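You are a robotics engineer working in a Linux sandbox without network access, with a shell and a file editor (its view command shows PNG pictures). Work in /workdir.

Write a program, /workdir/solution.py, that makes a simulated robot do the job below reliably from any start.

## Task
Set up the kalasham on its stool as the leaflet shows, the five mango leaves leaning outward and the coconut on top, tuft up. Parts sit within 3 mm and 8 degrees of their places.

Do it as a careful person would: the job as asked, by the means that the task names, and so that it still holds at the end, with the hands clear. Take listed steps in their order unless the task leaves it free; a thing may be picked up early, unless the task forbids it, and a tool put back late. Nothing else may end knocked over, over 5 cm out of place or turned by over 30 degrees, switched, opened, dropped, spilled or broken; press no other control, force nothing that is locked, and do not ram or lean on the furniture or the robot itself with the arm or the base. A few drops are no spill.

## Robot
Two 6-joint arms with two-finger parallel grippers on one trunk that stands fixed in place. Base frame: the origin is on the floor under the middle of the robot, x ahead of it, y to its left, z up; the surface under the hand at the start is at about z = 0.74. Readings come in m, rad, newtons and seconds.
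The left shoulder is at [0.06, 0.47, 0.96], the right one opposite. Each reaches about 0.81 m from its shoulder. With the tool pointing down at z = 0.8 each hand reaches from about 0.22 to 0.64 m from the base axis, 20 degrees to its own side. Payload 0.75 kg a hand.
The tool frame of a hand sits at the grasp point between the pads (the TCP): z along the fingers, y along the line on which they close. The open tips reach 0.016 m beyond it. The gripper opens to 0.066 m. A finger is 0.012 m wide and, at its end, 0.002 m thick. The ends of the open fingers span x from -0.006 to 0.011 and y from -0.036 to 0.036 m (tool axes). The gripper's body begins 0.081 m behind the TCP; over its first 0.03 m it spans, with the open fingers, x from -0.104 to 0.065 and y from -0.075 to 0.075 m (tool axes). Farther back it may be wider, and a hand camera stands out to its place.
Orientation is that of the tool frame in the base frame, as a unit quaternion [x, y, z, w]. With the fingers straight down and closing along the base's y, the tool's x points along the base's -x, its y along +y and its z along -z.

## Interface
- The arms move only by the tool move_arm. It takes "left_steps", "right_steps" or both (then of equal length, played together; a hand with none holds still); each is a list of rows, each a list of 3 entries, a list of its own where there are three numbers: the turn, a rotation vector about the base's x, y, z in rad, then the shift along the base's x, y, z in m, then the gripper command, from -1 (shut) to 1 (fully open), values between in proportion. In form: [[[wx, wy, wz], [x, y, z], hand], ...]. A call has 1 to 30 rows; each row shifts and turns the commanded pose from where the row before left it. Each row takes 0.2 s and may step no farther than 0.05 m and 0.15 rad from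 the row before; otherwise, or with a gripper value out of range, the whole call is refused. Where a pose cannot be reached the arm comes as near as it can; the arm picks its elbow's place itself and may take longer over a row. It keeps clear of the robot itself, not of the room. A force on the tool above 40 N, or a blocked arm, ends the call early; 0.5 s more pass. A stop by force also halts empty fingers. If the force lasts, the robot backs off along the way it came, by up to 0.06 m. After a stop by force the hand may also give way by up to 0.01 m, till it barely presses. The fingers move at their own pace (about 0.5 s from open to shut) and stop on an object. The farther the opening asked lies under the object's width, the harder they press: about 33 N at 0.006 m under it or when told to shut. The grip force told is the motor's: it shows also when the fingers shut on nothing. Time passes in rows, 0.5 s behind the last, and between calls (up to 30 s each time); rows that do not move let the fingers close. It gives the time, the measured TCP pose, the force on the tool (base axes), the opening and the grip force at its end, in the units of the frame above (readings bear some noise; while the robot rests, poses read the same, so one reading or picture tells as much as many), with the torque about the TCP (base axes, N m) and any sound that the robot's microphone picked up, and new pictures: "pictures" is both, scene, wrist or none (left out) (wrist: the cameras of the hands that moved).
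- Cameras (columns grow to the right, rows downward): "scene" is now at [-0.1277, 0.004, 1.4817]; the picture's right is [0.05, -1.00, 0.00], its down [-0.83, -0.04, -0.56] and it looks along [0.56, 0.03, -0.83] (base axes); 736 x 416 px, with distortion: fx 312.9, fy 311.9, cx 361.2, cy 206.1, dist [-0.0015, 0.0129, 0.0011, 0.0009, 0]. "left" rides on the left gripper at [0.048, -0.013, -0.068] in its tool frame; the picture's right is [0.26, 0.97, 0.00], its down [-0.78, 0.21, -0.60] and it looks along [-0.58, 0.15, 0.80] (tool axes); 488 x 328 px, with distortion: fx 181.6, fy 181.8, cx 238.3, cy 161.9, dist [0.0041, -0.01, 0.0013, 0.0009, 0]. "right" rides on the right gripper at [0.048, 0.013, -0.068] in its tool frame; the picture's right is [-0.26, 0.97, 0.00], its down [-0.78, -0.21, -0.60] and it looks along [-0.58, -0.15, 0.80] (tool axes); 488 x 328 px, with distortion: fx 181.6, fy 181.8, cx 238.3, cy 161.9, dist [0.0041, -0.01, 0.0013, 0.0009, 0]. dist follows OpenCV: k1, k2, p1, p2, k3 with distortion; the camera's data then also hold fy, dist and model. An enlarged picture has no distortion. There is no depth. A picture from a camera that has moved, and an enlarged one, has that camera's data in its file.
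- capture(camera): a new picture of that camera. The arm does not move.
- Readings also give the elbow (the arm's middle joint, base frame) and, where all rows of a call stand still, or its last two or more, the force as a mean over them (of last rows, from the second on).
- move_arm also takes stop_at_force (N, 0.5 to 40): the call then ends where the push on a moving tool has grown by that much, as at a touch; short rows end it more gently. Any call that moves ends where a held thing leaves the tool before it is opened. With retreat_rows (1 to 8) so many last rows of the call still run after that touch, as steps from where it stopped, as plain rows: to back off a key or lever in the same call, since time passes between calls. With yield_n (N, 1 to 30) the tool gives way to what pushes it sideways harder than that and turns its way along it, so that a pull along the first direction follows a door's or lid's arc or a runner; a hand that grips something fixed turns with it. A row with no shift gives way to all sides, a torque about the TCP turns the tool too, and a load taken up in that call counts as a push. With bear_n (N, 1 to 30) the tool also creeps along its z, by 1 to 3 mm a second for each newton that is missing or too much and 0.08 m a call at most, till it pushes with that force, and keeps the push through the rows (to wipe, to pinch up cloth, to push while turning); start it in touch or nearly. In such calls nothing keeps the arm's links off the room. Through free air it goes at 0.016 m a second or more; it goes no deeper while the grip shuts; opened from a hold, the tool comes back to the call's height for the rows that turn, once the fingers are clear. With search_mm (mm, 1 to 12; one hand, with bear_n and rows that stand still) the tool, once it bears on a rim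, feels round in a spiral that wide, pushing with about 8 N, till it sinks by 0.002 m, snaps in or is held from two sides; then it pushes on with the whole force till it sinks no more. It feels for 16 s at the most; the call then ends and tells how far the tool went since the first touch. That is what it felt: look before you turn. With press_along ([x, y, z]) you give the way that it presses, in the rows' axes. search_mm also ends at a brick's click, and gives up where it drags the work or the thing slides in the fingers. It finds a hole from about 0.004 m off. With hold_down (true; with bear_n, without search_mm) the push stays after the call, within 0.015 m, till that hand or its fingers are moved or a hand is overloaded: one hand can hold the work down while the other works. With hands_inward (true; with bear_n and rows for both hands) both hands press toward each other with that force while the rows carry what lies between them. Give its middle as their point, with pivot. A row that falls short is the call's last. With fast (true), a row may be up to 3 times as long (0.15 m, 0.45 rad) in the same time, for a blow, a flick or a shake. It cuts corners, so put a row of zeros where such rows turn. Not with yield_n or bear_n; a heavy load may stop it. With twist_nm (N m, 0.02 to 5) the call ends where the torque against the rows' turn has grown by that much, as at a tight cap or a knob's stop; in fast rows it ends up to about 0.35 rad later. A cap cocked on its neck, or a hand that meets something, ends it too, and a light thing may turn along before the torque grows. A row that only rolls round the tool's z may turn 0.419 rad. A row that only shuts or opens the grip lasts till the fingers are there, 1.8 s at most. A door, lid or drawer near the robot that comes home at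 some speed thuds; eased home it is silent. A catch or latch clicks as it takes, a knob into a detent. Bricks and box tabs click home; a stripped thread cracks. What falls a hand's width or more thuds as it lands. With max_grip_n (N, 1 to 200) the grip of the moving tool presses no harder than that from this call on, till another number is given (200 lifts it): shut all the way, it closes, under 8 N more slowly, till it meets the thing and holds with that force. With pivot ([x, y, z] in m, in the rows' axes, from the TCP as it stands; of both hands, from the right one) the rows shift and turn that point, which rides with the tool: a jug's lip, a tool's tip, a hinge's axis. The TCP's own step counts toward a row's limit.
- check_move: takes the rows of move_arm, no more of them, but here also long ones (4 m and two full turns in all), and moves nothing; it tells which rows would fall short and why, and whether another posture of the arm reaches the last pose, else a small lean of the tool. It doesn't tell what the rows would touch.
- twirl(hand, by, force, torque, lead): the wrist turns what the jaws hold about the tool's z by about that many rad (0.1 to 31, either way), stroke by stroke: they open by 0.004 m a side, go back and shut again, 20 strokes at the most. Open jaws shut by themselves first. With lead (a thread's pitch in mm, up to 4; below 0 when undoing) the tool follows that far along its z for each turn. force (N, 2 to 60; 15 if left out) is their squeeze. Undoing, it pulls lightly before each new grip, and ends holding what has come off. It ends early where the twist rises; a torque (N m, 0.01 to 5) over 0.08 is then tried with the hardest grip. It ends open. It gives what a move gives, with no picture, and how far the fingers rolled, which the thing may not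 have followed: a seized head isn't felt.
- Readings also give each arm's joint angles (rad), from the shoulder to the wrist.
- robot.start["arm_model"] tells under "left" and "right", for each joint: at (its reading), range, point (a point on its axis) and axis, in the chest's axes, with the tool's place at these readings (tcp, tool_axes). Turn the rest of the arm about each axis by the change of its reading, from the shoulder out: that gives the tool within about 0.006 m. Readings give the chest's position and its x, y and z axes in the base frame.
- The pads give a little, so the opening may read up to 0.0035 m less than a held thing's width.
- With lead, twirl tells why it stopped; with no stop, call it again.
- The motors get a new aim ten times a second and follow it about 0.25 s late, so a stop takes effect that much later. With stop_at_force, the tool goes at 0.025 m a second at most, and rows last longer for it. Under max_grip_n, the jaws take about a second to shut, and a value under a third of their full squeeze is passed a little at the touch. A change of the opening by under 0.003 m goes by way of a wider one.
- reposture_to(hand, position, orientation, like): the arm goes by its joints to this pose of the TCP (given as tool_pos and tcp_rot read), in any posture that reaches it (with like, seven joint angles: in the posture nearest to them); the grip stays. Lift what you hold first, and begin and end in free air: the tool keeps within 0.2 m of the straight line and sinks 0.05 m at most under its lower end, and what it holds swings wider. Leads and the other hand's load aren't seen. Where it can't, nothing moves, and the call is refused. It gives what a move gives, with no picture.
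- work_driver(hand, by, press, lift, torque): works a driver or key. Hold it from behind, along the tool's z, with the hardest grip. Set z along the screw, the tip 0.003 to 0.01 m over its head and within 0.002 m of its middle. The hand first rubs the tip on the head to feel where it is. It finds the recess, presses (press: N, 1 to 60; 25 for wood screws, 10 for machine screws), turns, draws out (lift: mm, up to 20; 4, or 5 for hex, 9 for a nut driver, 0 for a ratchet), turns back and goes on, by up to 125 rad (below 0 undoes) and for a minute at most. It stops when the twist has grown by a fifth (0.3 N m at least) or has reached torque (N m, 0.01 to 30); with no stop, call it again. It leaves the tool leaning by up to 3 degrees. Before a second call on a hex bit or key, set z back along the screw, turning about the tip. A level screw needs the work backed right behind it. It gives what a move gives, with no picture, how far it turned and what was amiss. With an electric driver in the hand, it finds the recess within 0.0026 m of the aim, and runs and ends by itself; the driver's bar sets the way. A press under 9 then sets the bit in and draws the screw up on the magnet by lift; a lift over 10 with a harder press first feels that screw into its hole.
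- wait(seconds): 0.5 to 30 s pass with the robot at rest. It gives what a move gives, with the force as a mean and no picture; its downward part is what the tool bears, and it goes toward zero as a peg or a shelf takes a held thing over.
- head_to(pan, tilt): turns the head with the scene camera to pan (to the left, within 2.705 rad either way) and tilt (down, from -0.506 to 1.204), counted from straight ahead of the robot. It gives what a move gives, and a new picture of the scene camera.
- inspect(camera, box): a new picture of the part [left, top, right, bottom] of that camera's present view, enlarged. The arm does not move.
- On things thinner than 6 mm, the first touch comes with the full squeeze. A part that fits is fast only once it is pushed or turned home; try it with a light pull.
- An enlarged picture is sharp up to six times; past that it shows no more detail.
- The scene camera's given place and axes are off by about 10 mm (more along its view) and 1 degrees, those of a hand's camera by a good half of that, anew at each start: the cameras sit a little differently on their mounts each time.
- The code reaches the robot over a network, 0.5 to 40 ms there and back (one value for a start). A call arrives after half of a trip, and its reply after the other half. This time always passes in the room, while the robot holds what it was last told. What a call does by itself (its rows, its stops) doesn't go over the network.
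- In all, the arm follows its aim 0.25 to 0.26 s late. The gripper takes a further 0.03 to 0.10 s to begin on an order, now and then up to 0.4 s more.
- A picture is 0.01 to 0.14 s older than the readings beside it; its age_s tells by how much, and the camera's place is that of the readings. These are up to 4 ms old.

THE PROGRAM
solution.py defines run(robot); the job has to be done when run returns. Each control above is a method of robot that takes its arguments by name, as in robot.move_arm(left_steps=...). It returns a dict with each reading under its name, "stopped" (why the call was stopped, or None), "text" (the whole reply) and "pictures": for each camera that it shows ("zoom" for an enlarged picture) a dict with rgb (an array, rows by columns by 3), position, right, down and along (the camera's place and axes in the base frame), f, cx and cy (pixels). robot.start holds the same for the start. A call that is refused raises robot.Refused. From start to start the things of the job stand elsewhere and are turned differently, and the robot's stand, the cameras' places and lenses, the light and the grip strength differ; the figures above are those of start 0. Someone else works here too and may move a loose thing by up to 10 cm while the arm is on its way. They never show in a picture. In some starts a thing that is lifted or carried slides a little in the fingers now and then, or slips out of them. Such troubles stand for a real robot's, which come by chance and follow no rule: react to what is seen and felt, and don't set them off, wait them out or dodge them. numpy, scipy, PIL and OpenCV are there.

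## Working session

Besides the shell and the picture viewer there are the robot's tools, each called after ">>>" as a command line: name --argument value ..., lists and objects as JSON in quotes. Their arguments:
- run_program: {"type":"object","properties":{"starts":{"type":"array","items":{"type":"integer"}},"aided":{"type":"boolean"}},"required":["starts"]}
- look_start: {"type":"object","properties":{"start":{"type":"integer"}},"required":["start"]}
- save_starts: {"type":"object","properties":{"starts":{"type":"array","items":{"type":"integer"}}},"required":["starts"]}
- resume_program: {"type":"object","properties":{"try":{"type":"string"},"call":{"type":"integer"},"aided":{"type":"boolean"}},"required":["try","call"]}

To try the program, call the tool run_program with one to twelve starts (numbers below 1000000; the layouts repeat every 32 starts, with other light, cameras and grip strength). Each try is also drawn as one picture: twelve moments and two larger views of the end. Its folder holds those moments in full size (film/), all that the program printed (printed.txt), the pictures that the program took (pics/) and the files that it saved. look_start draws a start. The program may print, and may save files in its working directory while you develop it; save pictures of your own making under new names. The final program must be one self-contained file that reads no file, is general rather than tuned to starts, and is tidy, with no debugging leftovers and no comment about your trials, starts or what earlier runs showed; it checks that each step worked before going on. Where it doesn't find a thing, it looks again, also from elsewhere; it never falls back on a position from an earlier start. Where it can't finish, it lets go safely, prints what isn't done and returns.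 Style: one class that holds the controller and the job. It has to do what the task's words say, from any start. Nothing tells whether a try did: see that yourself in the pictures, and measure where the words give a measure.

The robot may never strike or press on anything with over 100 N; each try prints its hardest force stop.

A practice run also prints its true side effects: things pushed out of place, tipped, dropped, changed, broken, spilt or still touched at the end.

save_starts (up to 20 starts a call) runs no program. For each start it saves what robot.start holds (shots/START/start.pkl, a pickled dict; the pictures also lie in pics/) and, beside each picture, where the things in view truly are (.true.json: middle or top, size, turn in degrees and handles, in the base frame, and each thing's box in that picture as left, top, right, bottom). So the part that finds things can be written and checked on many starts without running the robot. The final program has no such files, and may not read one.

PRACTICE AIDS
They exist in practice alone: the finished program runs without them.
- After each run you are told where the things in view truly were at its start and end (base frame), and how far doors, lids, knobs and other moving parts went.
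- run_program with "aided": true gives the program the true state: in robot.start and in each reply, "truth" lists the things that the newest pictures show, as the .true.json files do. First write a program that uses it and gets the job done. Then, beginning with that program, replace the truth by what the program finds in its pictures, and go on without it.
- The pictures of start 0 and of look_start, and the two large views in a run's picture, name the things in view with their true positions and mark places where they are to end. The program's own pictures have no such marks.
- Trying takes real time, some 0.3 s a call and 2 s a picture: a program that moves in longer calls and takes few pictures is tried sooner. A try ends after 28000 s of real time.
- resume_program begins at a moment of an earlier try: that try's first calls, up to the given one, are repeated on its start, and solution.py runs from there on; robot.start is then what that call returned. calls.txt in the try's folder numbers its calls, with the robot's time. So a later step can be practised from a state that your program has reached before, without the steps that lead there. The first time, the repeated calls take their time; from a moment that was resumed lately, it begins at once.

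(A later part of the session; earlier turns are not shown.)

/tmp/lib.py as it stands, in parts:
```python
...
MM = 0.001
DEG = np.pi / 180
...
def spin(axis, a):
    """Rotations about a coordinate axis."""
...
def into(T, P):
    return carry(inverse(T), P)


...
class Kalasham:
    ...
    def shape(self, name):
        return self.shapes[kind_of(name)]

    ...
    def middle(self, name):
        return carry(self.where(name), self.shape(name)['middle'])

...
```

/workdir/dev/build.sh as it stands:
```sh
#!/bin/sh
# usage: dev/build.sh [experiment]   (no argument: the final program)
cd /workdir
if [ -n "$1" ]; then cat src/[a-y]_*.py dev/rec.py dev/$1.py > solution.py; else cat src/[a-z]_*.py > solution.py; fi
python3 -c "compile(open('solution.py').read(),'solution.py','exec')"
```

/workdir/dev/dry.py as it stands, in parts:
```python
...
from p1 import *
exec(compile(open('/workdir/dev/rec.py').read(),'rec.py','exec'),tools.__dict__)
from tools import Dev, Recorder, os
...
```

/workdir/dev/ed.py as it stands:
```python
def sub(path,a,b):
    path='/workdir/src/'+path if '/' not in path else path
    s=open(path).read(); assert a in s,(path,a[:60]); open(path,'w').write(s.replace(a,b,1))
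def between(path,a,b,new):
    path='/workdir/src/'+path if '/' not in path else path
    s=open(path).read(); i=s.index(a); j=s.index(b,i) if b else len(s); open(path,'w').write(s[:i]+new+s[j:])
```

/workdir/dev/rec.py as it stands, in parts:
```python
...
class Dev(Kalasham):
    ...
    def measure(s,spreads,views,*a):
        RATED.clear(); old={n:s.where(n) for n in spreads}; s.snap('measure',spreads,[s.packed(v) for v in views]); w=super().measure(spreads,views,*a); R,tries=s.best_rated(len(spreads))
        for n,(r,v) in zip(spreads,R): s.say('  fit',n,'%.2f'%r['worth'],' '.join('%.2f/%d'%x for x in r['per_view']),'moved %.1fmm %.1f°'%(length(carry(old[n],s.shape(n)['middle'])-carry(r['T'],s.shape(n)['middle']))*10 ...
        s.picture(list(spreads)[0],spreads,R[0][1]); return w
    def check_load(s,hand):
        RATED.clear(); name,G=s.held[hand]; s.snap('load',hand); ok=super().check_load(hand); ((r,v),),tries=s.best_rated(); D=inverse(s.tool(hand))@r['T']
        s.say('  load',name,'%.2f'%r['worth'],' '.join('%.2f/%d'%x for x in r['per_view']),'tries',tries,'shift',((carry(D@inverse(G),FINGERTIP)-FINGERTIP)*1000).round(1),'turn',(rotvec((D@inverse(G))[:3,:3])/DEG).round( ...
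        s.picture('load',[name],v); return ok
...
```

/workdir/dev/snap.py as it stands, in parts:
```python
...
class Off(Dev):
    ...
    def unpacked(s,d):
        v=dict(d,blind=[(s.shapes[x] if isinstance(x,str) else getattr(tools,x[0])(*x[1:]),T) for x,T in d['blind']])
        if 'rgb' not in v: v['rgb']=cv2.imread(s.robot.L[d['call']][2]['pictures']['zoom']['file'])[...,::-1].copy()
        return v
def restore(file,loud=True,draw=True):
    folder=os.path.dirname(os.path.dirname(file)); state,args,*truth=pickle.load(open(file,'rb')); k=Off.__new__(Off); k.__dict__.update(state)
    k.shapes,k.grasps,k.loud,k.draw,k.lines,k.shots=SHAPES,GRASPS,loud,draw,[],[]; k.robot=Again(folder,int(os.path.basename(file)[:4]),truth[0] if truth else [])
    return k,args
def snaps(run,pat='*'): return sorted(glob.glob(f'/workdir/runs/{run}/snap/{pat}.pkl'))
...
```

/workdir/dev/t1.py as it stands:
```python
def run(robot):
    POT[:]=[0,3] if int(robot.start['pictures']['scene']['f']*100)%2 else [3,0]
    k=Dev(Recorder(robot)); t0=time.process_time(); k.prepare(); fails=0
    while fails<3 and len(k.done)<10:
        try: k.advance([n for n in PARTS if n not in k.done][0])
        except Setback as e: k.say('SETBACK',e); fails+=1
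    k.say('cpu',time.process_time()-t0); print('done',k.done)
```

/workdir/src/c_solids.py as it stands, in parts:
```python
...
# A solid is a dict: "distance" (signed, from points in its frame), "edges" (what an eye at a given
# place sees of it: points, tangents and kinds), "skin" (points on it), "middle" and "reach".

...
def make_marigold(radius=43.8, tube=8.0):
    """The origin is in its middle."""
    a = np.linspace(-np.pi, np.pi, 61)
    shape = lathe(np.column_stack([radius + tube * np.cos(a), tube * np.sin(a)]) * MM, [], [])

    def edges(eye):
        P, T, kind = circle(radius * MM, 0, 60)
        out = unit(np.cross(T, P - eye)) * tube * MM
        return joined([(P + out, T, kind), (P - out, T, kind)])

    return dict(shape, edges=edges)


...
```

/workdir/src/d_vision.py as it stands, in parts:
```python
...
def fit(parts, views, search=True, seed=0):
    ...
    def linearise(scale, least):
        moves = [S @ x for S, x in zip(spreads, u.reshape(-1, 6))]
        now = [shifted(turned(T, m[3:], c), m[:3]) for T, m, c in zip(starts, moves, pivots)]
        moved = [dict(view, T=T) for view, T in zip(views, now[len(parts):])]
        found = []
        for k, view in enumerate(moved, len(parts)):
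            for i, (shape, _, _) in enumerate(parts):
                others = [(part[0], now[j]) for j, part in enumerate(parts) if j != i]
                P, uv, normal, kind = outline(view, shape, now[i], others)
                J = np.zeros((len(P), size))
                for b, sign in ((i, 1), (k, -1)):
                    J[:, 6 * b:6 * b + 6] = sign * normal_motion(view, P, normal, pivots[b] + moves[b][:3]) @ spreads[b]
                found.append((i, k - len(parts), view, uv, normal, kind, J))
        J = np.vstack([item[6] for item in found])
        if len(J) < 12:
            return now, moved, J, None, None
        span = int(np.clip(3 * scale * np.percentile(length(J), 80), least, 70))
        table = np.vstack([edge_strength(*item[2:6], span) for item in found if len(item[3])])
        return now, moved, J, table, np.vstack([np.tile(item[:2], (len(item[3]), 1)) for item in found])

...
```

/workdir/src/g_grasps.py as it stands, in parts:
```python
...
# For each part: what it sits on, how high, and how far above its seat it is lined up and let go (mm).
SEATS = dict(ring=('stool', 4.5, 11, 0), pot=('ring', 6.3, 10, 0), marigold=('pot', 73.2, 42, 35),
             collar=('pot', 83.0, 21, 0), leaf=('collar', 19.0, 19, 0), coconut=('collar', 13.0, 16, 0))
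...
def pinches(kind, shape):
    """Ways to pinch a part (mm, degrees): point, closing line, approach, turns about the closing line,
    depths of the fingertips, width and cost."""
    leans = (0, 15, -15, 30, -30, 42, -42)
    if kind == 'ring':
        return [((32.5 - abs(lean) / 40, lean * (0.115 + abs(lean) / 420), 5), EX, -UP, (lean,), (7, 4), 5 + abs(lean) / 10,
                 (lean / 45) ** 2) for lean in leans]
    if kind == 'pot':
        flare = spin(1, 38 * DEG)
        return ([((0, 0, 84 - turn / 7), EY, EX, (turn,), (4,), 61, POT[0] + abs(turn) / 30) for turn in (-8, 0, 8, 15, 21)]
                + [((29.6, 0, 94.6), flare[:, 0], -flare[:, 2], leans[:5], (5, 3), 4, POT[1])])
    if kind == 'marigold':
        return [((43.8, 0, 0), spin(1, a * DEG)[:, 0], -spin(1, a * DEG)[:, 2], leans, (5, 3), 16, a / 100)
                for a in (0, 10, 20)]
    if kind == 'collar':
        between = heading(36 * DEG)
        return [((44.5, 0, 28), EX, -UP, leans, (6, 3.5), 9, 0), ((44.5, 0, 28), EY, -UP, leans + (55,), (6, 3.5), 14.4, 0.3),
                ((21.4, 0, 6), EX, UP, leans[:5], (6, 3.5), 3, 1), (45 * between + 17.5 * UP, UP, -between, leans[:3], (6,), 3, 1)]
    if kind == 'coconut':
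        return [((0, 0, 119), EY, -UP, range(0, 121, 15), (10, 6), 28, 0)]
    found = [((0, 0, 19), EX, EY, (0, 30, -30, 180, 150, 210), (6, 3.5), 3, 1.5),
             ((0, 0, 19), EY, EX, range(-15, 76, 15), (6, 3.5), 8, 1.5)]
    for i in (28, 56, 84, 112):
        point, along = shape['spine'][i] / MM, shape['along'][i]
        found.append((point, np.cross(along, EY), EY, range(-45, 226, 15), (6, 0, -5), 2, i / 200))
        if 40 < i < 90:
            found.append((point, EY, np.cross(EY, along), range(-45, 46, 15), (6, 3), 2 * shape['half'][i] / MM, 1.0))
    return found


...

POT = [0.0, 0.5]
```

```bash
cd /workdir; for s in 37 39 41; do echo == $s; grep -E "approach|grip|load|misfit|SEATED|SETBACK|!!" runs/013_start$s/log.txt | cut -c1-140 | head -22; done
```

```text
== 37
  53  134s approach right ring w7 tip [-32.  -5.   1.] cost 0.3
  61  150s   grip right miss [ 0.6 -0.2  0.1] -> [0.6 0.2 0. ] w 5.5 F 33.4 lean 15
  64  153s   load ring 0.65 0.63/61 0.78/32 tries 1 shift [ 0.6 -0.2 -0.3] turn [ 0.  0. -1.] w 5.5 err[ 1 -1 -1] tilt 1/0
  76  172s   misfit ring [-0.  -0.9  0. ] 0.9mm 1.4°
  77  175s   grip right miss [-0.6 -1.2  0.2] -> [-0.1 -0.9  0. ] w 14.9 F 0.1 lean 10
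  80  176s   misfit ring [ 0.4 -0.  -0.9] 1.0mm 1.9°
  80  176s SEATED ring
  85  189s approach left pot w61 tip [ 4.  1. 82.] cost 0.3
  92  205s   grip left miss [ 0.2 -1.   0.5] -> [ 0.5 -0.9  0.7] w 60.5 F 33.5 lean 82
  95  208s   load pot 0.77 0.80/71 0.99/5 tries 1 shift [ 0.4 -0.2  0. ] turn [-0.  0.  1.] w 60.5 err[0 1 0] tilt 1/1
 115  250s   misfit pot [-1.  -0.1 -0.4] 1.0mm 0.2°
 116  252s   grip left miss [-0.1 -0.5  1.8] -> [ 0.4 -0.9  2.4] w 65.9 F 0.3 lean 75
 119  254s NOT SEATED pot
 119  254s SETBACK the pot does not sit well
 120  260s approach left pot w61 tip [ 4.  1. 82.] cost 0.3
 127  271s   grip left miss [0.4 0.4 0.1] -> [ 0.8 -0.1  0.4] w 60.6 F 33.2 lean 82
 130  274s   load pot 0.79 0.80/72 0.83/163 tries 1 shift [0.2 0.  0.8] turn [ 0. -1. -0.] w 60.6 err[0 1 0] tilt 1/1
 145  299s   misfit pot [ 0.6 -0.8  1.4] 1.8mm 0.1°
 146  301s   grip left miss [ 0.9 -0.4  2.5] -> [ 0.7 -1.5  3.6] w 65.6 F 0.0 lean 81
 149  303s   misfit pot [ 1.7 -0.  -3.4] 3.8mm 0.6°
 149  303s NOT SEATED pot
 149  303s SETBACK the pot does not sit well
== 39
  57  137s approach left ring w7 tip [-25.  20.   1.] cost 0.3
  65  153s   grip left miss [0.5 0.7 0.7] -> [0.6 0.1 0.5] w 5.5 F 33.1 lean 15
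  68  156s   load ring 0.74 0.74/66 0.82/97 tries 1 shift [0.5 0.3 0.9] turn [-0. -0.  1.] w 5.5 err[0 1 1] tilt 1/0
  79  175s   misfit ring [-0.8  0.2 -0.1] 0.8mm 0.6°
  80  177s   grip left miss [-0.7 -0.3  1. ] -> [-0.9 -0.6  0.8] w 15.9 F 0.2 lean 14
  83  179s   misfit ring [-1.   0.5  0.1] 1.1mm 0.7°
  83  179s SEATED ring
  88  192s approach left pot w4 tip [ 0. 27. 91.] cost 0.0
  94  204s   grip left miss [0.3 0.6 1. ] -> [ 1.2 -1.4  2.7] w 2.8 F 33.2 lean 38
  97  207s   load pot 0.79 0.85/98 0.84/175 tries 1 shift [0.  1.3 1.7] turn [-5.  1. -0.] w 2.2 err[-1  1  1] tilt 6/6
 112  232s   misfit pot [-0.7  0.2 -3.1] 3.2mm 0.2°
 125  248s   misfit pot [-1.1 -0.5 -2.7] 3.0mm 0.1°
 139  266s   misfit pot [-1. -0. -2.] 2.2mm 0.2°
 146  273s   misfit pot [-0.8  0.  -3.6] 3.7mm 0.2°
 161  293s   misfit pot [-1.2 -0.  -2. ] 2.4mm 0.3°
 162  295s SETBACK the pot does not go into its place
 174  312s   misfit pot [-0.4  0.4 -2.5] 2.6mm 0.1°
 183  322s   misfit pot [-0.  -0.3  1.5] 1.6mm 0.2°
 184  325s   grip left miss [-0.1  0.1  0.3] -> [-1.4 -0.5  0.4] w 12.2 F 0.0 lean 44
 187  327s   misfit pot [-0.3  0.  -2.8] 2.8mm 0.1°
 187  327s NOT SEATED pot
 187  327s SETBACK the pot does not sit well
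== 41
  57  136s approach right ring w7 tip [-32.   3.   1.] cost 0.3
  64  150s   grip right miss [-0.3  0.5 -0.4] -> [-0.1  3.2 -0. ] w 5.7 F 21.2 lean 15
  67  152s   load ring 0.56 0.58/63 0.64/36 tries 1 shift [ 0.5 -0.4  0.2] turn [ 0.  0. -1.] w 5.7 err[-1  0  1] tilt 1/1
  79  170s   misfit ring [ 0.8 -0.9  4.2] 4.4mm 1.6°
  93  189s   misfit ring [ 0.1  0.1 -0.2] 0.2mm 0.2°
  94  192s   grip right miss [0.5 0.9 0.9] -> [0.6 0.7 0.4] w 15.5 F 0.0 lean 14
  97  193s   misfit ring [ 0.1  0.1 -0.5] 0.5mm 0.2°
  97  193s SEATED ring
 102  207s approach left pot w4 tip [-7. 26. 91.] cost 0.0
 109  222s   grip left miss [0.3 0.9 0.2] -> [ 1.9 -1.1  2.6] w 2.8 F 22.3 lean 38
 112  224s   load pot 0.79 0.86/95 0.83/171 tries 1 shift [0.2 1.2 2.3] turn [-5.  1.  0.] w 2.2 err[-1  0  2] tilt 5/5
 125  247s   misfit pot [-0.   0.7 -0.5] 0.9mm 0.1°
 126  249s   grip left miss [ 0.2  0.3 -0.1] -> [ 0.2 -0.6 -0.3] w 11.5 F 0.0 lean 44
 129  251s   misfit pot [-0.1  0.4 -2.8] 2.8mm 0.2°
 129  251s NOT SEATED pot
 129  251s SETBACK the pot does not sit well
 130  257s approach right pot w4 tip [-23. -13.  91.] cost 0.0
 137  270s   grip right miss [-0.1  0.4 -0.1] -> [1.2 1.1 2.8] w 3.6 F 22.0 lean 38
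 140  272s   load pot 0.81 0.91/93 0.81/171 tries 1 shift [-0.3 -1.4  2.4] turn [ 6. -2.  0.] w 2.3 err[-1 -1  0] tilt 6/6
 152  290s   misfit pot [-0.4 -0.8 -0.3] 1.0mm 0.2°
 153  293s   grip right miss [-0.5 -0.3  0.2] -> [-0.1 -0.8 -0.3] w 12.6 F 0.0 lean 44
 156  294s   misfit pot [-0.3 -1.  -2.7] 2.9mm 0.1°
```

```bash
cd /workdir; export OMP_NUM_THREADS=1 OPENBLAS_NUM_THREADS=1; cat > /tmp/e.py <<'E'
import sys; sys.path.insert(0,'/workdir/dev')
from ed import *
sub('g_grasps.py',"pot=('ring', 6.3, 10, 0)","pot=('ring', 3.4, 13, 0)")
sub('g_grasps.py',"ring=('stool', 4.5, 11, 0)","ring=('stool', 4.3, 11, 0)")
sub('g_grasps.py',"spin(1, 38 * DEG)","spin(1, 34 * DEG)")
sub('g_grasps.py',"61, POT[0] + abs","61, 1 + abs")
sub('g_grasps.py',"(5, 3), 4, POT[1])","(5, 3), 3, 0)")
sub('g_grasps.py',"\n\nPOT = [0.0, 0.5]\n","")
sub('/workdir/dev/t1.py',"    POT[:]=[0,3] if int(robot.start['pictures']['scene']['f']*100)%2 else [3,0]\n","")
E
python3 /tmp/e.py; dev/build.sh t1; tail -5 src/g_grasps.py
cat > dev/brief.sh <<'E'
#!/bin/sh
# usage: dev/brief.sh run [pattern]
for d in /workdir/runs/$1_start*; do echo "== $d"; grep -E "${2:-approach|load|misfit|SEATED|SETBACK|!!|pass|put|cpu}" $d/log.txt | cut -c1-150; done
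E
chmod +x dev/brief.sh
```

```text
    return subset(dict(grasps, at=frame(R @ at[:, :3, :3], tips - R @ at[:, :3, :3] @ FINGERTIP), holds=at, number=number,
                       opening=grasps['opening'] + np.abs(skew) * 0.35 * MM, cost=grasps['cost'] + (skew / 28) ** 2),
                  (skew == 0) | (np.abs(at[:, 1, 1]) < 0.5))
```

>>> run_program --starts '[32,37,39,41]' --aided true

```text
start 32: the program ran to its end; ended at 325 s after 158 calls; force stops 0; side effects: none; picture: runs/014_start32/film.png
truly, at the start (base frame, m): kalasham stool middle [0.497, -0.019, 0.764], turned -34.0 degrees; brass pot ring middle [0.333, 0.012, 0.759], turned 84.0 degrees; kalasham pot middle [0.525, 0.152, 0.798], turned 9.0 degrees; marigold ring middle [0.447, 0.361, 0.757], turned 4.0 degrees; brass leaf collar middle [0.376, -0.211, 0.765], turned -7.0 degrees; enamel mango leaf middle [0.553, -0.17, 0.797], turned 0.0 degrees; enamel mango leaf middle [0.428, -0.329, 0.751], turned 30.0 degrees; enamel mango leaf middle [0.583, -0.234, 0.751], turned -39.0 degrees; enamel mango leaf middle [0.611, -0.469, 0.741], turned -56.0 degrees; enamel mango leaf middle [0.577, -0.376, 0.746], turned -20.0 degrees; turmeric coconut middle [0.687, 0.288, 0.808], turned -59.0 degrees; red felt board middle [0.5, -0.01, 0.753], turned -90.0 degrees
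truly, at the end (base frame, m): kalasham stool middle [0.497, -0.019, 0.764], turned -34.0 degrees; brass pot ring middle [0.496, -0.019, 0.783], turned 26.0 degrees; kalasham pot middle [0.495, -0.019, 0.835], turned -5.0 degrees; marigold ring middle [0.449, 0.361, 0.757], turned 3.0 degrees; brass leaf collar middle [0.376, -0.211, 0.765], turned -7.0 degrees; enamel mango leaf middle [0.553, -0.17, 0.797], turned 0.0 degrees; enamel mango leaf middle [0.428, -0.329, 0.751], turned 30.0 degrees; enamel mango leaf middle [0.583, -0.234, 0.751], turned -39.0 degrees; enamel mango leaf middle [0.611, -0.469, 0.741], turned -56.0 degrees; enamel mango leaf middle [0.577, -0.376, 0.746], turned -20.0 degrees; turmeric coconut middle [0.687, 0.288, 0.808], turned -59.0 degrees
done ['ring', 'pot']

start 37: the program ran to its end; ended at 283 s after 137 calls; force stops 0; side effects: none; picture: runs/014_start37/film.png
truly, at the start (base frame, m): kalasham stool middle [0.484, -0.027, 0.764], turned -91.0 degrees; brass pot ring middle [0.298, 0.051, 0.76], turned 1.0 degrees; kalasham pot middle [0.534, 0.166, 0.798], turned -75.0 degrees; marigold ring middle [0.313, 0.262, 0.757], turned -90.0 degrees; brass leaf collar middle [0.349, -0.222, 0.765], turned -5.0 degrees; enamel mango leaf middle [0.503, -0.179, 0.767], turned 127.0 degrees; enamel mango leaf middle [0.326, -0.035, 0.747], turned -9.0 degrees; enamel mango leaf middle [0.529, -0.244, 0.751], turned -52.0 degrees; enamel mango leaf middle [0.566, -0.37, 0.751], turned -97.0 degrees; enamel mango leaf middle [0.391, -0.335, 0.75], turned -180.0 degrees; turmeric coconut middle [0.45, 0.318, 0.817], turned -154.0 degrees; red felt board middle [0.454, -0.027, 0.753], turned -91.0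 degrees
truly, at the end (base frame, m): kalasham stool middle [0.484, -0.027, 0.764], turned -91.0 degrees; brass pot ring middle [0.483, -0.027, 0.783], turned -28.0 degrees; kalasham pot middle [0.482, -0.027, 0.835], turned -60.0 degrees; marigold ring middle [0.313, 0.262, 0.757], turned -90.0 degrees; brass leaf collar middle [0.349, -0.222, 0.765], turned -5.0 degrees; enamel mango leaf middle [0.503, -0.179, 0.767], turned 127.0 degrees; enamel mango leaf middle [0.326, -0.035, 0.747], turned -9.0 degrees; enamel mango leaf middle [0.529, -0.244, 0.751], turned -52.0 degrees; enamel mango leaf middle [0.566, -0.37, 0.751], turned -97.0 degrees; enamel mango leaf middle [0.391, -0.335, 0.75], turned -180.0 degrees; turmeric coconut middle [0.45, 0.318, 0.817], turned -154.0 degrees; red felt board middle [0.454, -0.027, 0.753], turned -91.0 degrees
done ['ring', 'pot']

start 39: the program ran to its end; ended at 323 s after 161 calls; force stops 0; side effects: none; picture: runs/014_start39/film.png
truly, at the start (base frame, m): kalasham stool middle [0.471, 0.012, 0.764], turned 88.0 degrees; brass pot ring middle [0.389, 0.204, 0.76], turned -50.0 degrees; kalasham pot middle [0.522, 0.176, 0.798], turned -90.0 degrees; marigold ring middle [0.371, 0.363, 0.757], turned 142.0 degrees; brass leaf collar middle [0.369, -0.175, 0.765], turned -90.0 degrees; enamel mango leaf middle [0.41, -0.286, 0.751], turned -72.0 degrees; enamel mango leaf middle [0.335, -0.048, 0.751], turned -80.0 degrees; enamel mango leaf middle [0.453, -0.411, 0.754], turned 70.0 degrees; enamel mango leaf middle [0.541, -0.445, 0.742], turned -28.0 degrees; enamel mango leaf middle [0.548, -0.115, 0.751], turned 168.0 degrees; turmeric coconut middle [0.592, 0.385, 0.817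], turned -22.0 degrees; red felt board middle [0.453, 0.001, 0.753], turned -90.0 degrees
truly, at the end (base frame, m): kalasham stool middle [0.471, 0.012, 0.764], turned 88.0 degrees; brass pot ring middle [0.47, 0.012, 0.783], turned 9.0 degrees; kalasham pot middle [0.469, 0.012, 0.835], turned -107.0 degrees; marigold ring middle [0.37, 0.359, 0.757], turned 143.0 degrees; brass leaf collar middle [0.369, -0.176, 0.765], turned -90.0 degrees; enamel mango leaf middle [0.409, -0.286, 0.751], turned -72.0 degrees; enamel mango leaf middle [0.335, -0.048, 0.751], turned -80.0 degrees; enamel mango leaf middle [0.453, -0.411, 0.754], turned 70.0 degrees; enamel mango leaf middle [0.541, -0.445, 0.742], turned -28.0 degrees; enamel mango leaf middle [0.548, -0.115, 0.751], turned 168.0 degrees; turmeric coconut middle [0.592, 0.385, 0.817], turned -22.0 degrees; red felt board middle [0.453, 0.001, 0.753], turned -90.0 degrees
done ['ring', 'pot']

start 41: the program ran to its end; ended at 309 s after 148 calls; force stops 0; side effects: none; picture: runs/014_start41/film.png
truly, at the start (base frame, m): kalasham stool middle [0.53, -0.06, 0.764], turned -91.0 degrees; brass pot ring middle [0.347, -0.008, 0.76], turned 119.0 degrees; kalasham pot middle [0.544, 0.089, 0.798], turned -163.0 degrees; marigold ring middle [0.43, 0.294, 0.757], turned -111.0 degrees; brass leaf collar middle [0.341, -0.218, 0.765], turned -161.0 degrees; enamel mango leaf middle [0.545, -0.229, 0.751], turned 144.0 degrees; enamel mango leaf middle [0.546, -0.407, 0.748], turned 137.0 degrees; enamel mango leaf middle [0.535, -0.495, 0.741], turned -148.0 degrees; enamel mango leaf middle [0.44, -0.374, 0.751], turned 160.0 degrees; enamel mango leaf middle [0.624, -0.365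, 0.751], turned -125.0 degrees; turmeric coconut middle [0.653, 0.23, 0.817], turned -12.0 degrees; red felt board middle [0.5, -0.06, 0.753], turned -91.0 degrees
truly, at the end (base frame, m): kalasham stool middle [0.53, -0.06, 0.764], turned -91.0 degrees; brass pot ring middle [0.53, -0.06, 0.783], turned 104.0 degrees; kalasham pot middle [0.53, -0.06, 0.835], turned -119.0 degrees; marigold ring middle [0.53, -0.06, 0.859], turned -50.0 degrees; brass leaf collar middle [0.341, -0.218, 0.765], turned -161.0 degrees; enamel mango leaf middle [0.545, -0.229, 0.751], turned 144.0 degrees; enamel mango leaf middle [0.546, -0.407, 0.748], turned 137.0 degrees; enamel mango leaf middle [0.535, -0.495, 0.741], turned -148.0 degrees; enamel mango leaf middle [0.44, -0.374, 0.751], turned 160.0 degrees; enamel mango leaf middle [0.624, -0.365, 0.751], turned -125.0 degrees; turmeric coconut middle [0.653, 0.23, 0.817], turned -12.0 degrees; red felt board middle [0.5, -0.06, 0.753], turned -91.0 degrees; kalasham leaflet middle [0.814, -0.109, 0.873], turned -94.0 degrees
done ['ring', 'pot']
```

```bash
cd /workdir; for s in 32 37 39 41; do echo == $s; sed -n '/SEATED pot/,$p' runs/014_start$s/log.txt | cut -c1-150 | grep -v "settle" | head -$([ $s = 41 ] && echo 30 || echo 14); done
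```

```text
== 32
 123  258s SEATED pot
 129  272s   see marigold left ['marigold 0.58 err[2 0 2] tilt 0/0']
 129  272s approach left marigold w16 tip [11. 41. -5.] cost 0.2
 132  276s   fit marigold 0.52 0.57/100 0.57/120 moved 1.3mm 0.1° err[3 0 1] tilt 0/0
 135  283s   grip left miss [1.3 0.9 0. ] -> [ 1.3  0.7 -0.4] w 15.9 F 27.1 lean 20
 138  286s   load marigold 0.42 0.46/70 0.48/109 tries 9 shift [ 0.6 -0.1 -0. ] turn [ 0. -0.  1.] w 15.9 err[5 0 0] tilt 1/1
 140  292s   grip left miss [ 1.1 -0.3  0.3] -> [ 0.9 -0.3 -0. ] w 31.4 F 0.1 lean 20
 141  294s SETBACK the marigold is not in the hand as it should be
 145  301s   see marigold left ['marigold 0.57 err[3 0 1] tilt 0/0']
 145  301s approach left marigold w16 tip [ 0. 42. -5.] cost 0.2
 148  305s   fit marigold 0.51 0.55/97 0.57/120 moved 0.9mm 0.3° err[ 2 -1  1] tilt 0/0
 152  315s   grip left miss [-0.2  0.3 -0.4] -> [ 0.4  0.7 -0.7] w 15.8 F 27.1 lean 20
 155  317s   load marigold 0.43 0.51/68 0.46/107 tries 9 shift [ 0.5 -0.  -0.2] turn [ 0. -1. -0.] w 15.8 err[ 3  0 -1] tilt 0/1
 157  323s   grip left miss [ 1.  -0.3  0.3] -> [ 0.6 -0.2 -0.2] w 32.1 F 0.1 lean 20
== 37
 115  241s SEATED pot
 120  253s   see marigold left ['marigold 0.62 err[0 1 0] tilt 1/0']
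 120  253s approach left marigold w16 tip [-42. -10.  -5.] cost 0.1
 123  259s   fit marigold 0.40 0.45/95 0.38/14 moved 1.0mm 1.0° err[0 1 0] tilt 1/0
 123  259s SETBACK the marigold is not where it was
 127  266s   see marigold left ['marigold 0.62 err[0 0 0] tilt 1/0']
 127  266s approach left marigold w16 tip [-38. -20.  -5.] cost 0.1
 130  271s   fit marigold 0.42 0.44/93 0.50/36 moved 1.0mm 0.8° err[0 0 0] tilt 1/0
 130  271s SETBACK the marigold is not where it was
 134  278s   see marigold left ['marigold 0.65 err[0 0 0] tilt 1/0']
 134  278s approach left marigold w16 tip [-38. -20.  -5.] cost 0.1
 137  283s   fit marigold 0.44 0.46/93 0.51/39 moved 1.0mm 1.2° err[0 0 0] tilt 1/0
 137  283s SETBACK the marigold is not where it was
 137  283s cpu 55.517624784000006
== 39
 120  249s SEATED pot
 125  260s   see marigold left ['marigold 0.62 err[-1  1  0] tilt 1/0']
 125  260s approach left marigold w16 tip [30. 30. -5.] cost 0.1
 128  265s   fit marigold 0.51 0.56/93 0.54/120 moved 0.5mm 0.4° err[-1  0  0] tilt 1/0
 131  272s   grip left miss [-0.3  0.   0.4] -> [-0.4  0.   0.2] w 15.2 F 33.2 lean 10
 134  275s   load marigold 0.43 0.49/63 0.46/109 tries 9 shift [-0.1  0.1  0.1] turn [-0. -0. -1.] w 15.2 err[-1  1  1] tilt 1/0
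 136  281s   grip left miss [-0.5 -0.1 -0.2] -> [-0.8 -0.1 -0.5] w 32.3 F 0.1 lean 10
 137  283s SETBACK the marigold is not in the hand as it should be
 141  288s   see marigold left ['marigold 0.62 err[-1  1  0] tilt 1/0']
 141  288s approach left marigold w16 tip [30. 30. -5.] cost 0.1
 144  292s   fit marigold 0.45 0.47/94 0.50/120 moved 0.3mm 0.7° err[-1  1  0] tilt 1/0
 144  292s SETBACK the marigold is not where it was
 148  298s   see marigold left ['marigold 0.65 err[-1  1  0] tilt 1/0']
 148  298s approach left marigold w16 tip [30. 30. -5.] cost 0.1
== 41
 115  239s SEATED pot
 120  253s   see marigold left ['marigold 0.64 err[-3  0  1] tilt 0/0']
 120  253s approach left marigold w16 tip [-23.  35.  -4.] cost 0.2
 123  257s   fit marigold 0.53 0.55/81 0.58/120 moved 1.1mm 0.2° err[-2  0  1] tilt 1/0
 126  264s   grip left miss [ 0.6 -0.4 -0.7] -> [-1.8 -0.8 -1.5] w 15.8 F 21.3 lean 36
 129  266s   load marigold 0.47 0.57/56 0.50/102 tries 9 shift [-0.1  0.1 -0.7] turn [0. 0. 1.] w 15.8 err[-3 -1  0] tilt 1/0
 129  266s place left marigold
 134  285s   fit marigold 0.45 0.45/30 0.51/106 moved 2.0mm 3.9° err[ 1 -1  1] tilt 0/5
 134  285s   fit pot 0.66 0.75/63 0.77/115 moved 0.3mm 0.2° err[0 0 0] tilt 0/0
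 134  285s SETBACK the marigold and the pot cannot be made out together
 134  285s place left marigold
 139  295s   fit marigold 0.48 0.47/29 0.55/101 moved 1.8mm 4.7° err[0 0 1] tilt 4/5
 139  295s   fit pot 0.74 0.80/81 0.90/88 moved 0.2mm 0.2° err[0 0 0] tilt 0/0
 143  302s   fit marigold 0.47 0.60/19 0.51/104 moved 0.1mm 0.2° err[-1  0  0] tilt 0/0
 143  302s   fit pot 0.74 0.74/31 0.93/102 moved 0.2mm 0.2° err[0 0 0] tilt 0/0
 145  307s   grip left miss [-0.3  0.3 -0.8] -> [ 0.1 -0.1 -1.9] w 25.5 F 0.0 lean 38
 148  309s   fit marigold 0.40 0.56/54 0.46/71 moved 0.6mm 1.2° err[0 0 0] tilt 0/1
 148  309s   fit pot 0.66 0.75/85 0.88/151 moved 0.3mm 0.2° err[0 0 1] tilt 0/0
 148  309s NOT SEATED marigold
 148  309s SETBACK the marigold does not sit well
 148  309s SETBACK there is no way to grasp the marigold
 148  309s cpu 66.458954636
```

```bash
cd /workdir; export OMP_NUM_THREADS=1; cat dev/fits.py | head -12; python3 - <<'E'
import cv2,numpy as np,glob
fs=[sorted(glob.glob('runs/014_start%d/fits/%04d_*'%x))[0] for x in ((37,123),(39,134),(41,134),(41,148))]
ims=[cv2.imread(f) for f in fs]
cv2.imwrite('/tmp/v.png',np.vstack([np.hstack(ims[:2]),np.hstack(ims[2:])]))
E
```

```text
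"usage: fits.py scale run call call ... -> /tmp/v.png"
import sys,glob,cv2,numpy as np
scale=float(sys.argv[1]); I=[]
for a in sys.argv[2:]:
    if '_' in a: run=a; continue
    for f in sorted(glob.glob('/workdir/runs/%s/fits/%04d_*.jpg'%(run,int(a)))):
        im=cv2.imread(f); cv2.putText(im,run[-4:]+' '+a,(4,16),0,.55,(255,255,255),1); I.append(im)
w=max(i.shape[1] for i in I); I=[np.pad(i,((0,0),(0,w-i.shape[1]),(0,0))) for i in I]; c=2 if len(I)>1 and w<700 else 1; I+=[0*I[0]]*(-len(I)%c)
cv2.imwrite('/tmp/v.png',cv2.resize(np.vstack([np.hstack(I[i:i+c]) for i in range(0,len(I),c)]),None,fx=scale,fy=scale,interpolation=cv2.INTER_AREA))
```

View /tmp/v.png

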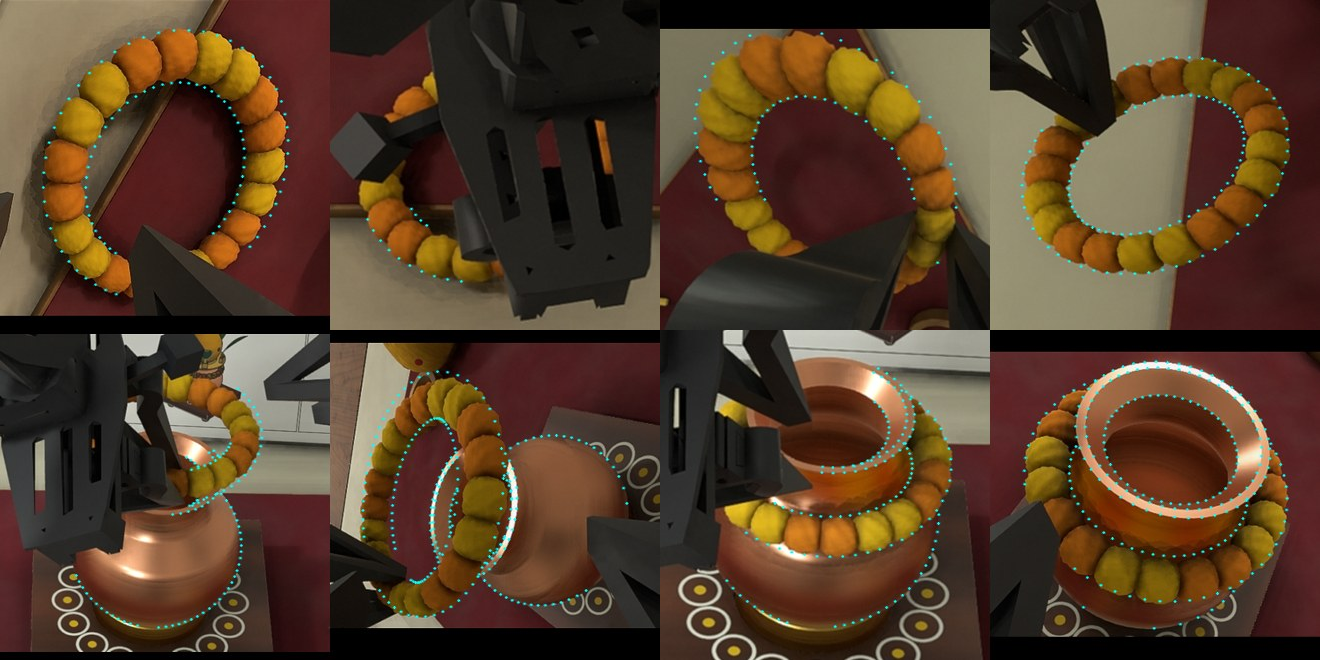

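```bash
cd /workdir; export OMP_NUM_THREADS=1 OPENBLAS_NUM_THREADS=1; cat > /tmp/e.py <<'E'
import sys; sys.path.insert(0,'/workdir/dev')
from ed import *
sub('d_vision.py',"""                J = np.zeros((len(P), size))
""","""                coarse = np.maximum(shape.get('rough', 0) * view['f'] / into(view['T'], P)[:, 2:], 1)
                J = np.zeros((len(P), size))
""")
sub('d_vision.py',"found.append((i, k - len(parts), view, uv, normal, kind, J))","found.append((i, k - len(parts), view, uv, normal * coarse, kind, J / coarse))")
sub('c_solids.py',"return dict(shape, edges=edges)","return dict(shape, edges=edges, rough=0.9 * MM)")
sub('c_solids.py','''"skin" (points on it), "middle" and "reach".''','''"skin" (points on it), "middle", "reach" and
# maybe "rough" (how far its outline strays).''')
E
python3 /tmp/e.py; dev/build.sh; cat > dev/refit.py <<'E'
"refits logged measure/load snapshots: refit.py runpattern name"
from snap import *
def one(f):
    k,a=restore(f,loud=False,draw=False)
    if 'measure' in f:
        if not any(sys.argv[2] in n for n in a[0]): return []
        k.measure(a[0],[k.unpacked(v) for v in a[1]])
    else:
        if sys.argv[2] not in k.held[a[0]][0]: return []
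        k.check_load(a[0])
    return [f.split('/')[3][-2:]+' '+os.path.basename(f)[:4]+l for l in k.lines if sys.argv[2] in l]
if __name__=='__main__':
    from multiprocessing import Pool
    cv2.setNumThreads(1)
    for r in Pool(2).map(one,sorted(snaps(sys.argv[1],'*measure')+snaps(sys.argv[1],'*load'))):
        for l in r: print(l[:140])
E
python3 dev/refit.py '014_*' marigold; sed -n 1,4p dev/tools.py
```

```text
32 0132  fit marigold 0.64 0.70/100 0.71/120 moved 0.8mm 0.1° err[3 0 1] tilt 0/0
32 0136  load marigold 0.62 0.70/70 0.69/109 tries 1 shift [ 0.6 -0.2  0.3] turn [ 1. -0.  1.] w 15.9 err[3 0 0] tilt 1/1
32 0148  fit marigold 0.64 0.70/97 0.70/120 moved 0.7mm 0.1° err[3 0 1] tilt 0/0
32 0153  load marigold 0.61 0.72/69 0.66/108 tries 1 shift [ 0.1 -0.2 -0.5] turn [ 0. -1.  0.] w 15.8 err[3 0 0] tilt 1/1
37 0123  fit marigold 0.64 0.71/95 0.70/14 moved 0.5mm 0.5° err[0 1 0] tilt 2/0
37 0130  fit marigold 0.63 0.70/93 0.70/36 moved 0.6mm 0.4° err[0 1 0] tilt 1/0
37 0137  fit marigold 0.63 0.70/94 0.68/39 moved 0.5mm 0.4° err[0 0 0] tilt 1/0
39 0128  fit marigold 0.66 0.72/93 0.71/120 moved 0.5mm 0.4° err[-1  0  0] tilt 1/0
39 0132  load marigold 0.61 0.69/63 0.66/109 tries 1 shift [-0.2 -0.   0.2] turn [-0. -0. -0.] w 15.2 err[-1  1  1] tilt 1/0
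39 0144  fit marigold 0.66 0.72/94 0.71/120 moved 0.3mm 0.3° err[-1  1  0] tilt 1/0
39 0151  fit marigold 0.66 0.72/90 0.70/120 moved 0.7mm 0.2° err[-1  1  0] tilt 1/0
39 0156  load marigold 0.61 0.68/63 0.67/109 tries 1 shift [-0.2 -0.1  0.3] turn [-0. -0. -0.] w 15.0 err[-1  1  0] tilt 0/0
41 0123  fit marigold 0.70 0.72/81 0.76/120 moved 1.1mm 0.4° err[-2  0  0] tilt 1/0
41 0127  load marigold 0.65 0.75/56 0.70/102 tries 1 shift [ 0.4  0.1 -0.5] turn [ 1. -0.  1.] w 15.8 err[-3 -1  0] tilt 1/0
41 0134  fit marigold 0.65 0.74/30 0.72/105 moved 1.7mm 4.8° err[0 0 0] tilt 5/5
41 0139  fit marigold 0.69 0.78/30 0.77/101 moved 1.8mm 4.8° err[0 0 0] tilt 4/5
41 0143  fit marigold 0.68 0.85/19 0.74/104 moved 0.1mm 0.6° err[-1  0  0] tilt 1/0
41 0148  fit marigold 0.59 0.73/54 0.73/73 moved 0.7mm 1.2° err[0 0 0] tilt 1/1
import pickle, time, glob, sys, os
_src=''.join(open(f).read() for f in sorted(glob.glob('/workdir/src/[a-y]_*.py'))); open('/tmp/lib.py','w').write(_src); exec(compile(_src,'/tmp/lib.py','exec'))
np.set_printoptions(precision=3, suppress=True, linewidth=170)
from mont import mont
```

```bash
cd /workdir; dev/build.sh t1
```

```text
(no output)
```

>>> run_program --starts '[32,34,37,39,41,44]' --aided true

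```text
start 32: the program ran to its end; ended at 430 s after 207 calls; force stops 0; side effects: none; picture: runs/015_start32/film.png
truly, at the start (base frame, m): kalasham stool middle [0.497, -0.019, 0.764], turned -34.0 degrees; brass pot ring middle [0.333, 0.012, 0.759], turned 84.0 degrees; kalasham pot middle [0.525, 0.152, 0.798], turned 9.0 degrees; marigold ring middle [0.447, 0.361, 0.757], turned 4.0 degrees; brass leaf collar middle [0.376, -0.211, 0.765], turned -7.0 degrees; enamel mango leaf middle [0.553, -0.17, 0.797], turned 0.0 degrees; enamel mango leaf middle [0.428, -0.329, 0.751], turned 30.0 degrees; enamel mango leaf middle [0.583, -0.234, 0.751], turned -39.0 degrees; enamel mango leaf middle [0.611, -0.469, 0.741], turned -56.0 degrees; enamel mango leaf middle [0.577, -0.376, 0.746], turned -20.0 degrees; turmeric coconut middle [0.687, 0.288, 0.808], turned -59.0 degrees; red felt board middle [0.5, -0.01, 0.753], turned -90.0 degrees
truly, at the end (base frame, m): kalasham stool middle [0.497, -0.019, 0.764], turned -34.0 degrees; brass pot ring middle [0.496, -0.02, 0.783], turned 27.0 degrees; kalasham pot middle [0.495, -0.019, 0.835], turned 9.0 degrees; marigold ring middle [0.496, -0.018, 0.859], turned 50.0 degrees; brass leaf collar middle [0.496, -0.02, 0.885], turned -52.0 degrees; enamel mango leaf middle [0.553, -0.17, 0.797], turned 0.0 degrees; enamel mango leaf middle [0.428, -0.329, 0.751], turned 30.0 degrees; enamel mango leaf middle [0.583, -0.234, 0.751], turned -39.0 degrees; enamel mango leaf middle [0.611, -0.469, 0.741], turned -56.0 degrees; enamel mango leaf middle [0.577, -0.376, 0.746], turned -20.0 degrees; turmeric coconut middle [0.687, 0.288, 0.808], turned -59.0 degrees; red felt board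 middle [0.5, -0.01, 0.753], turned -90.0 degrees; kalasham leaflet middle [0.811, -0.059, 0.873], turned -97.0 degrees
done ['ring', 'pot', 'marigold', 'collar']

start 34: the program ran to its end; ended at 631 s after 322 calls; force stops 0; side effects: kalasham leaf is still touched; picture: runs/015_start34/film.png
truly, at the start (base frame, m): kalasham stool middle [0.552, -0.035, 0.764], turned 117.0 degrees; brass pot ring middle [0.449, 0.162, 0.76], turned -173.0 degrees; kalasham pot middle [0.368, 0.052, 0.798], turned -86.0 degrees; marigold ring middle [0.409, 0.325, 0.757], turned -31.0 degrees; brass leaf collar middle [0.429, -0.227, 0.765], turned 94.0 degrees; enamel mango leaf middle [0.328, -0.093, 0.741], turned -90.0 degrees; enamel mango leaf middle [0.612, -0.29, 0.751], turned 155.0 degrees; enamel mango leaf middle [0.6, -0.459, 0.741], turned -60.0 degrees; enamel mango leaf middle [0.583, -0.25, 0.751], turned -40.0 degrees; enamel mango leaf middle [0.507, -0.371, 0.747], turned 60.0 degrees; turmeric coconut middle [0.6, 0.153, 0.817], turned -49.0 degrees; red felt board middle [0.499, -0.002, 0.753], turned -89.0 degrees
truly, at the end (base frame, m): kalasham stool middle [0.55, -0.035, 0.764], turned 117.0 degrees; brass pot ring middle [0.549, -0.034, 0.783], turned -156.0 degrees; kalasham pot middle [0.55, -0.035, 0.835], turned 12.0 degrees; marigold ring middle [0.55, -0.035, 0.859], turned 34.0 degrees; brass leaf collar middle [0.554, -0.033, 0.909], turned 83.0 degrees; enamel mango leaf middle [0.328, -0.093, 0.741], turned -90.0 degrees; enamel mango leaf middle [0.618, 0.001, 0.973], turned 28.0 degrees; enamel mango leaf middle [0.6, -0.459, 0.741], turned -60.0 degrees; enamel mango leaf middle [0.583, -0.25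, 0.751], turned -40.0 degrees; enamel mango leaf middle [0.507, -0.371, 0.747], turned 60.0 degrees; turmeric coconut middle [0.6, 0.153, 0.817], turned -49.0 degrees; kalasham leaflet middle [0.789, -0.057, 0.873], turned -92.0 degrees; red felt board middle [0.499, -0.002, 0.753], turned -89.0 degrees
done ['ring', 'pot', 'marigold', 'collar']

start 37: the program ran to its end; ended at 538 s after 284 calls; force stops 0; side effects: kalasham leaf is still touched; kalasham collar does not stay where it was left; picture: runs/015_start37/film.png
truly, at the start (base frame, m): kalasham stool middle [0.484, -0.027, 0.764], turned -91.0 degrees; brass pot ring middle [0.298, 0.051, 0.76], turned 1.0 degrees; kalasham pot middle [0.534, 0.166, 0.798], turned -75.0 degrees; marigold ring middle [0.313, 0.262, 0.757], turned -90.0 degrees; brass leaf collar middle [0.349, -0.222, 0.765], turned -5.0 degrees; enamel mango leaf middle [0.503, -0.179, 0.767], turned 127.0 degrees; enamel mango leaf middle [0.326, -0.035, 0.747], turned -9.0 degrees; enamel mango leaf middle [0.529, -0.244, 0.751], turned -52.0 degrees; enamel mango leaf middle [0.566, -0.37, 0.751], turned -97.0 degrees; enamel mango leaf middle [0.391, -0.335, 0.75], turned -180.0 degrees; turmeric coconut middle [0.45, 0.318, 0.817], turned -154.0 degrees; red felt board middle [0.454, -0.027, 0.753], turned -91.0 degrees
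truly, at the end (base frame, m): kalasham stool middle [0.484, -0.027, 0.764], turned -91.0 degrees; brass pot ring middle [0.483, -0.027, 0.783], turned -29.0 degrees; kalasham pot middle [0.483, -0.028, 0.835], turned -63.0 degrees; marigold ring middle [0.482, -0.028, 0.859], turned 151.0 degrees; brass leaf collar middle [0.484, -0.029, 0.912], turned -53.0 degrees; enamel mango leaf middle [0.503, -0.179, 0.767], turned 127.0 degrees; enamel mango leaf middle [0.326, -0.035, 0.747], turned -9.0 degrees; enamel mango leaf middle [0.529, -0.244, 0.751], turned -52.0 degrees; enamel mango leaf middle [0.545, -0.072, 0.971], turned -35.0 degrees; enamel mango leaf middle [0.391, -0.335, 0.75], turned -180.0 degrees; turmeric coconut middle [0.45, 0.318, 0.817], turned -154.0 degrees; red felt board middle [0.454, -0.027, 0.753], turned -91.0 degrees; kalasham leaflet middle [0.752, -0.045, 0.873], turned -87.0 degrees
done ['ring', 'pot', 'marigold', 'collar']

start 39: the program ran to its end; ended at 525 s after 262 calls; force stops 0; side effects: kalasham leaf is still touched; kalasham collar does not stay where it was left; picture: runs/015_start39/film.png
truly, at the start (base frame, m): kalasham stool middle [0.471, 0.012, 0.764], turned 88.0 degrees; brass pot ring middle [0.389, 0.204, 0.76], turned -50.0 degrees; kalasham pot middle [0.522, 0.176, 0.798], turned -90.0 degrees; marigold ring middle [0.371, 0.363, 0.757], turned 142.0 degrees; brass leaf collar middle [0.369, -0.175, 0.765], turned -90.0 degrees; enamel mango leaf middle [0.41, -0.286, 0.751], turned -72.0 degrees; enamel mango leaf middle [0.335, -0.048, 0.751], turned -80.0 degrees; enamel mango leaf middle [0.453, -0.411, 0.754], turned 70.0 degrees; enamel mango leaf middle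 [0.541, -0.445, 0.742], turned -28.0 degrees; enamel mango leaf middle [0.548, -0.115, 0.751], turned 168.0 degrees; turmeric coconut middle [0.592, 0.385, 0.817], turned -22.0 degrees; red felt board middle [0.453, 0.001, 0.753], turned -90.0 degrees
truly, at the end (base frame, m): kalasham stool middle [0.471, 0.012, 0.764], turned 88.0 degrees; brass pot ring middle [0.47, 0.012, 0.783], turned 6.0 degrees; kalasham pot middle [0.471, 0.012, 0.835], turned -104.0 degrees; marigold ring middle [0.47, 0.011, 0.859], turned -126.0 degrees; brass leaf collar middle [0.472, 0.012, 0.914], turned -129.0 degrees; enamel mango leaf middle [0.409, -0.286, 0.751], turned -72.0 degrees; enamel mango leaf middle [0.335, -0.048, 0.751], turned -80.0 degrees; enamel mango leaf middle [0.535, 0.054, 0.97], turned 33.0 degrees; enamel mango leaf middle [0.541, -0.445, 0.742], turned -28.0 degrees; enamel mango leaf middle [0.548, -0.115, 0.751], turned 168.0 degrees; turmeric coconut middle [0.592, 0.385, 0.817], turned -22.0 degrees; red felt board middle [0.453, 0.001, 0.753], turned -90.0 degrees; kalasham leaflet middle [0.742, -0.02, 0.873], turned -90.0 degrees
done ['ring', 'pot', 'marigold', 'collar']

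start 41: the program ran to its end; ended at 259 s after 120 calls; force stops 0; side effects: none; picture: runs/015_start41/film.png
truly, at the start (base frame, m): kalasham stool middle [0.53, -0.06, 0.764], turned -91.0 degrees; brass pot ring middle [0.347, -0.008, 0.76], turned 119.0 degrees; kalasham pot middle [0.544, 0.089, 0.798], turned -163.0 degrees; marigold ring middle [0.43, 0.294, 0.757], turned -111.0 degrees; brass leaf collar middle [0.341, -0.218, 0.765], turned -161.0 degrees; enamel mango leaf middle [0.545, -0.229, 0.751], turned 144.0 degrees; enamel mango leaf middle [0.546, -0.407, 0.748], turned 137.0 degrees; enamel mango leaf middle [0.535, -0.495, 0.741], turned -148.0 degrees; enamel mango leaf middle [0.44, -0.374, 0.751], turned 160.0 degrees; enamel mango leaf middle [0.624, -0.365, 0.751], turned -125.0 degrees; turmeric coconut middle [0.653, 0.23, 0.817], turned -12.0 degrees; red felt board middle [0.5, -0.06, 0.753], turned -91.0 degrees
truly, at the end (base frame, m): kalasham stool middle [0.53, -0.06, 0.764], turned -91.0 degrees; brass pot ring middle [0.53, -0.061, 0.783], turned 105.0 degrees; kalasham pot middle [0.497, 0.245, 0.796], turned 148.0 degrees; marigold ring middle [0.426, 0.298, 0.757], turned -112.0 degrees; brass leaf collar middle [0.341, -0.218, 0.765], turned -161.0 degrees; enamel mango leaf middle [0.545, -0.229, 0.751], turned 144.0 degrees; enamel mango leaf middle [0.546, -0.407, 0.748], turned 137.0 degrees; enamel mango leaf middle [0.535, -0.495, 0.741], turned -148.0 degrees; enamel mango leaf middle [0.44, -0.374, 0.751], turned 160.0 degrees; enamel mango leaf middle [0.624, -0.365, 0.751], turned -125.0 degrees; turmeric coconut middle [0.653, 0.23, 0.817], turned -12.0 degrees; red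 felt board middle [0.5, -0.06, 0.753], turned -91.0 degrees; kalasham leaflet middle [0.814, -0.109, 0.873], turned -94.0 degrees
done ['ring']

start 44: the program ran to its end; ended at 415 s after 201 calls; force stops 0; side effects: none; picture: runs/015_start44/film.png
truly, at the start (base frame, m): kalasham stool middle [0.497, 0.004, 0.764], turned 85.0 degrees; brass pot ring middle [0.275, -0.063, 0.757], turned 71.0 degrees; kalasham pot middle [0.52, 0.165, 0.798], turned -90.0 degrees; marigold ring middle [0.365, 0.357, 0.757], turned -62.0 degrees; brass leaf collar middle [0.332, -0.213, 0.765], turned -62.0 degrees; enamel mango leaf middle [0.601, -0.325, 0.747], turned 108.0 degrees; enamel mango leaf middle [0.389, -0.369, 0.751], turned 149.0 degrees; enamel mango leaf middle [0.597, -0.418, 0.741], turned -2.0 degrees; enamel mango leaf middle [0.52, -0.203, 0.761], turned -173.0 degrees; enamel mango leaf middle [0.468, -0.412, 0.747], turned -7.0 degrees; turmeric coconut middle [0.545, 0.375, 0.817], turned -111.0 degrees; red felt board middle [0.45, -0.01, 0.753], turned -90.0 degrees; kalasham leaflet middle [0.754, -0.044, 0.873], turned -90.0 degrees
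truly, at the end (base frame, m): kalasham stool middle [0.497, 0.004, 0.764], turned 85.0 degrees; brass pot ring middle [0.498, 0.004, 0.783], turned -40.0 degrees; kalasham pot middle [0.498, 0.004, 0.835], turned -93.0 degrees; marigold ring middle [0.497, 0.004, 0.859], turned 20.0 degrees; brass leaf collar middle [0.498, 0.003, 0.885], turned -131.0 degrees; enamel mango leaf middle [0.601, -0.325, 0.747], turned 108.0 degrees; enamel mango leaf middle [0.389, -0.369, 0.751], turned 149.0 degrees; enamel mango leaf middle [0.597, -0.418, 0.741], turned -2.0 degrees; enamel mango leaf middle [0.52, -0.203, 0.761], turned -173.0 degrees; enamel mango leaf middle [0.468, -0.412, 0.747], turned -7.0 degrees; turmeric coconut middle [0.545, 0.375, 0.817], turned -111.0 degrees; red felt board middle [0.45, -0.01, 0.753], turned -90.0 degrees
done ['ring', 'pot', 'marigold', 'collar']
```

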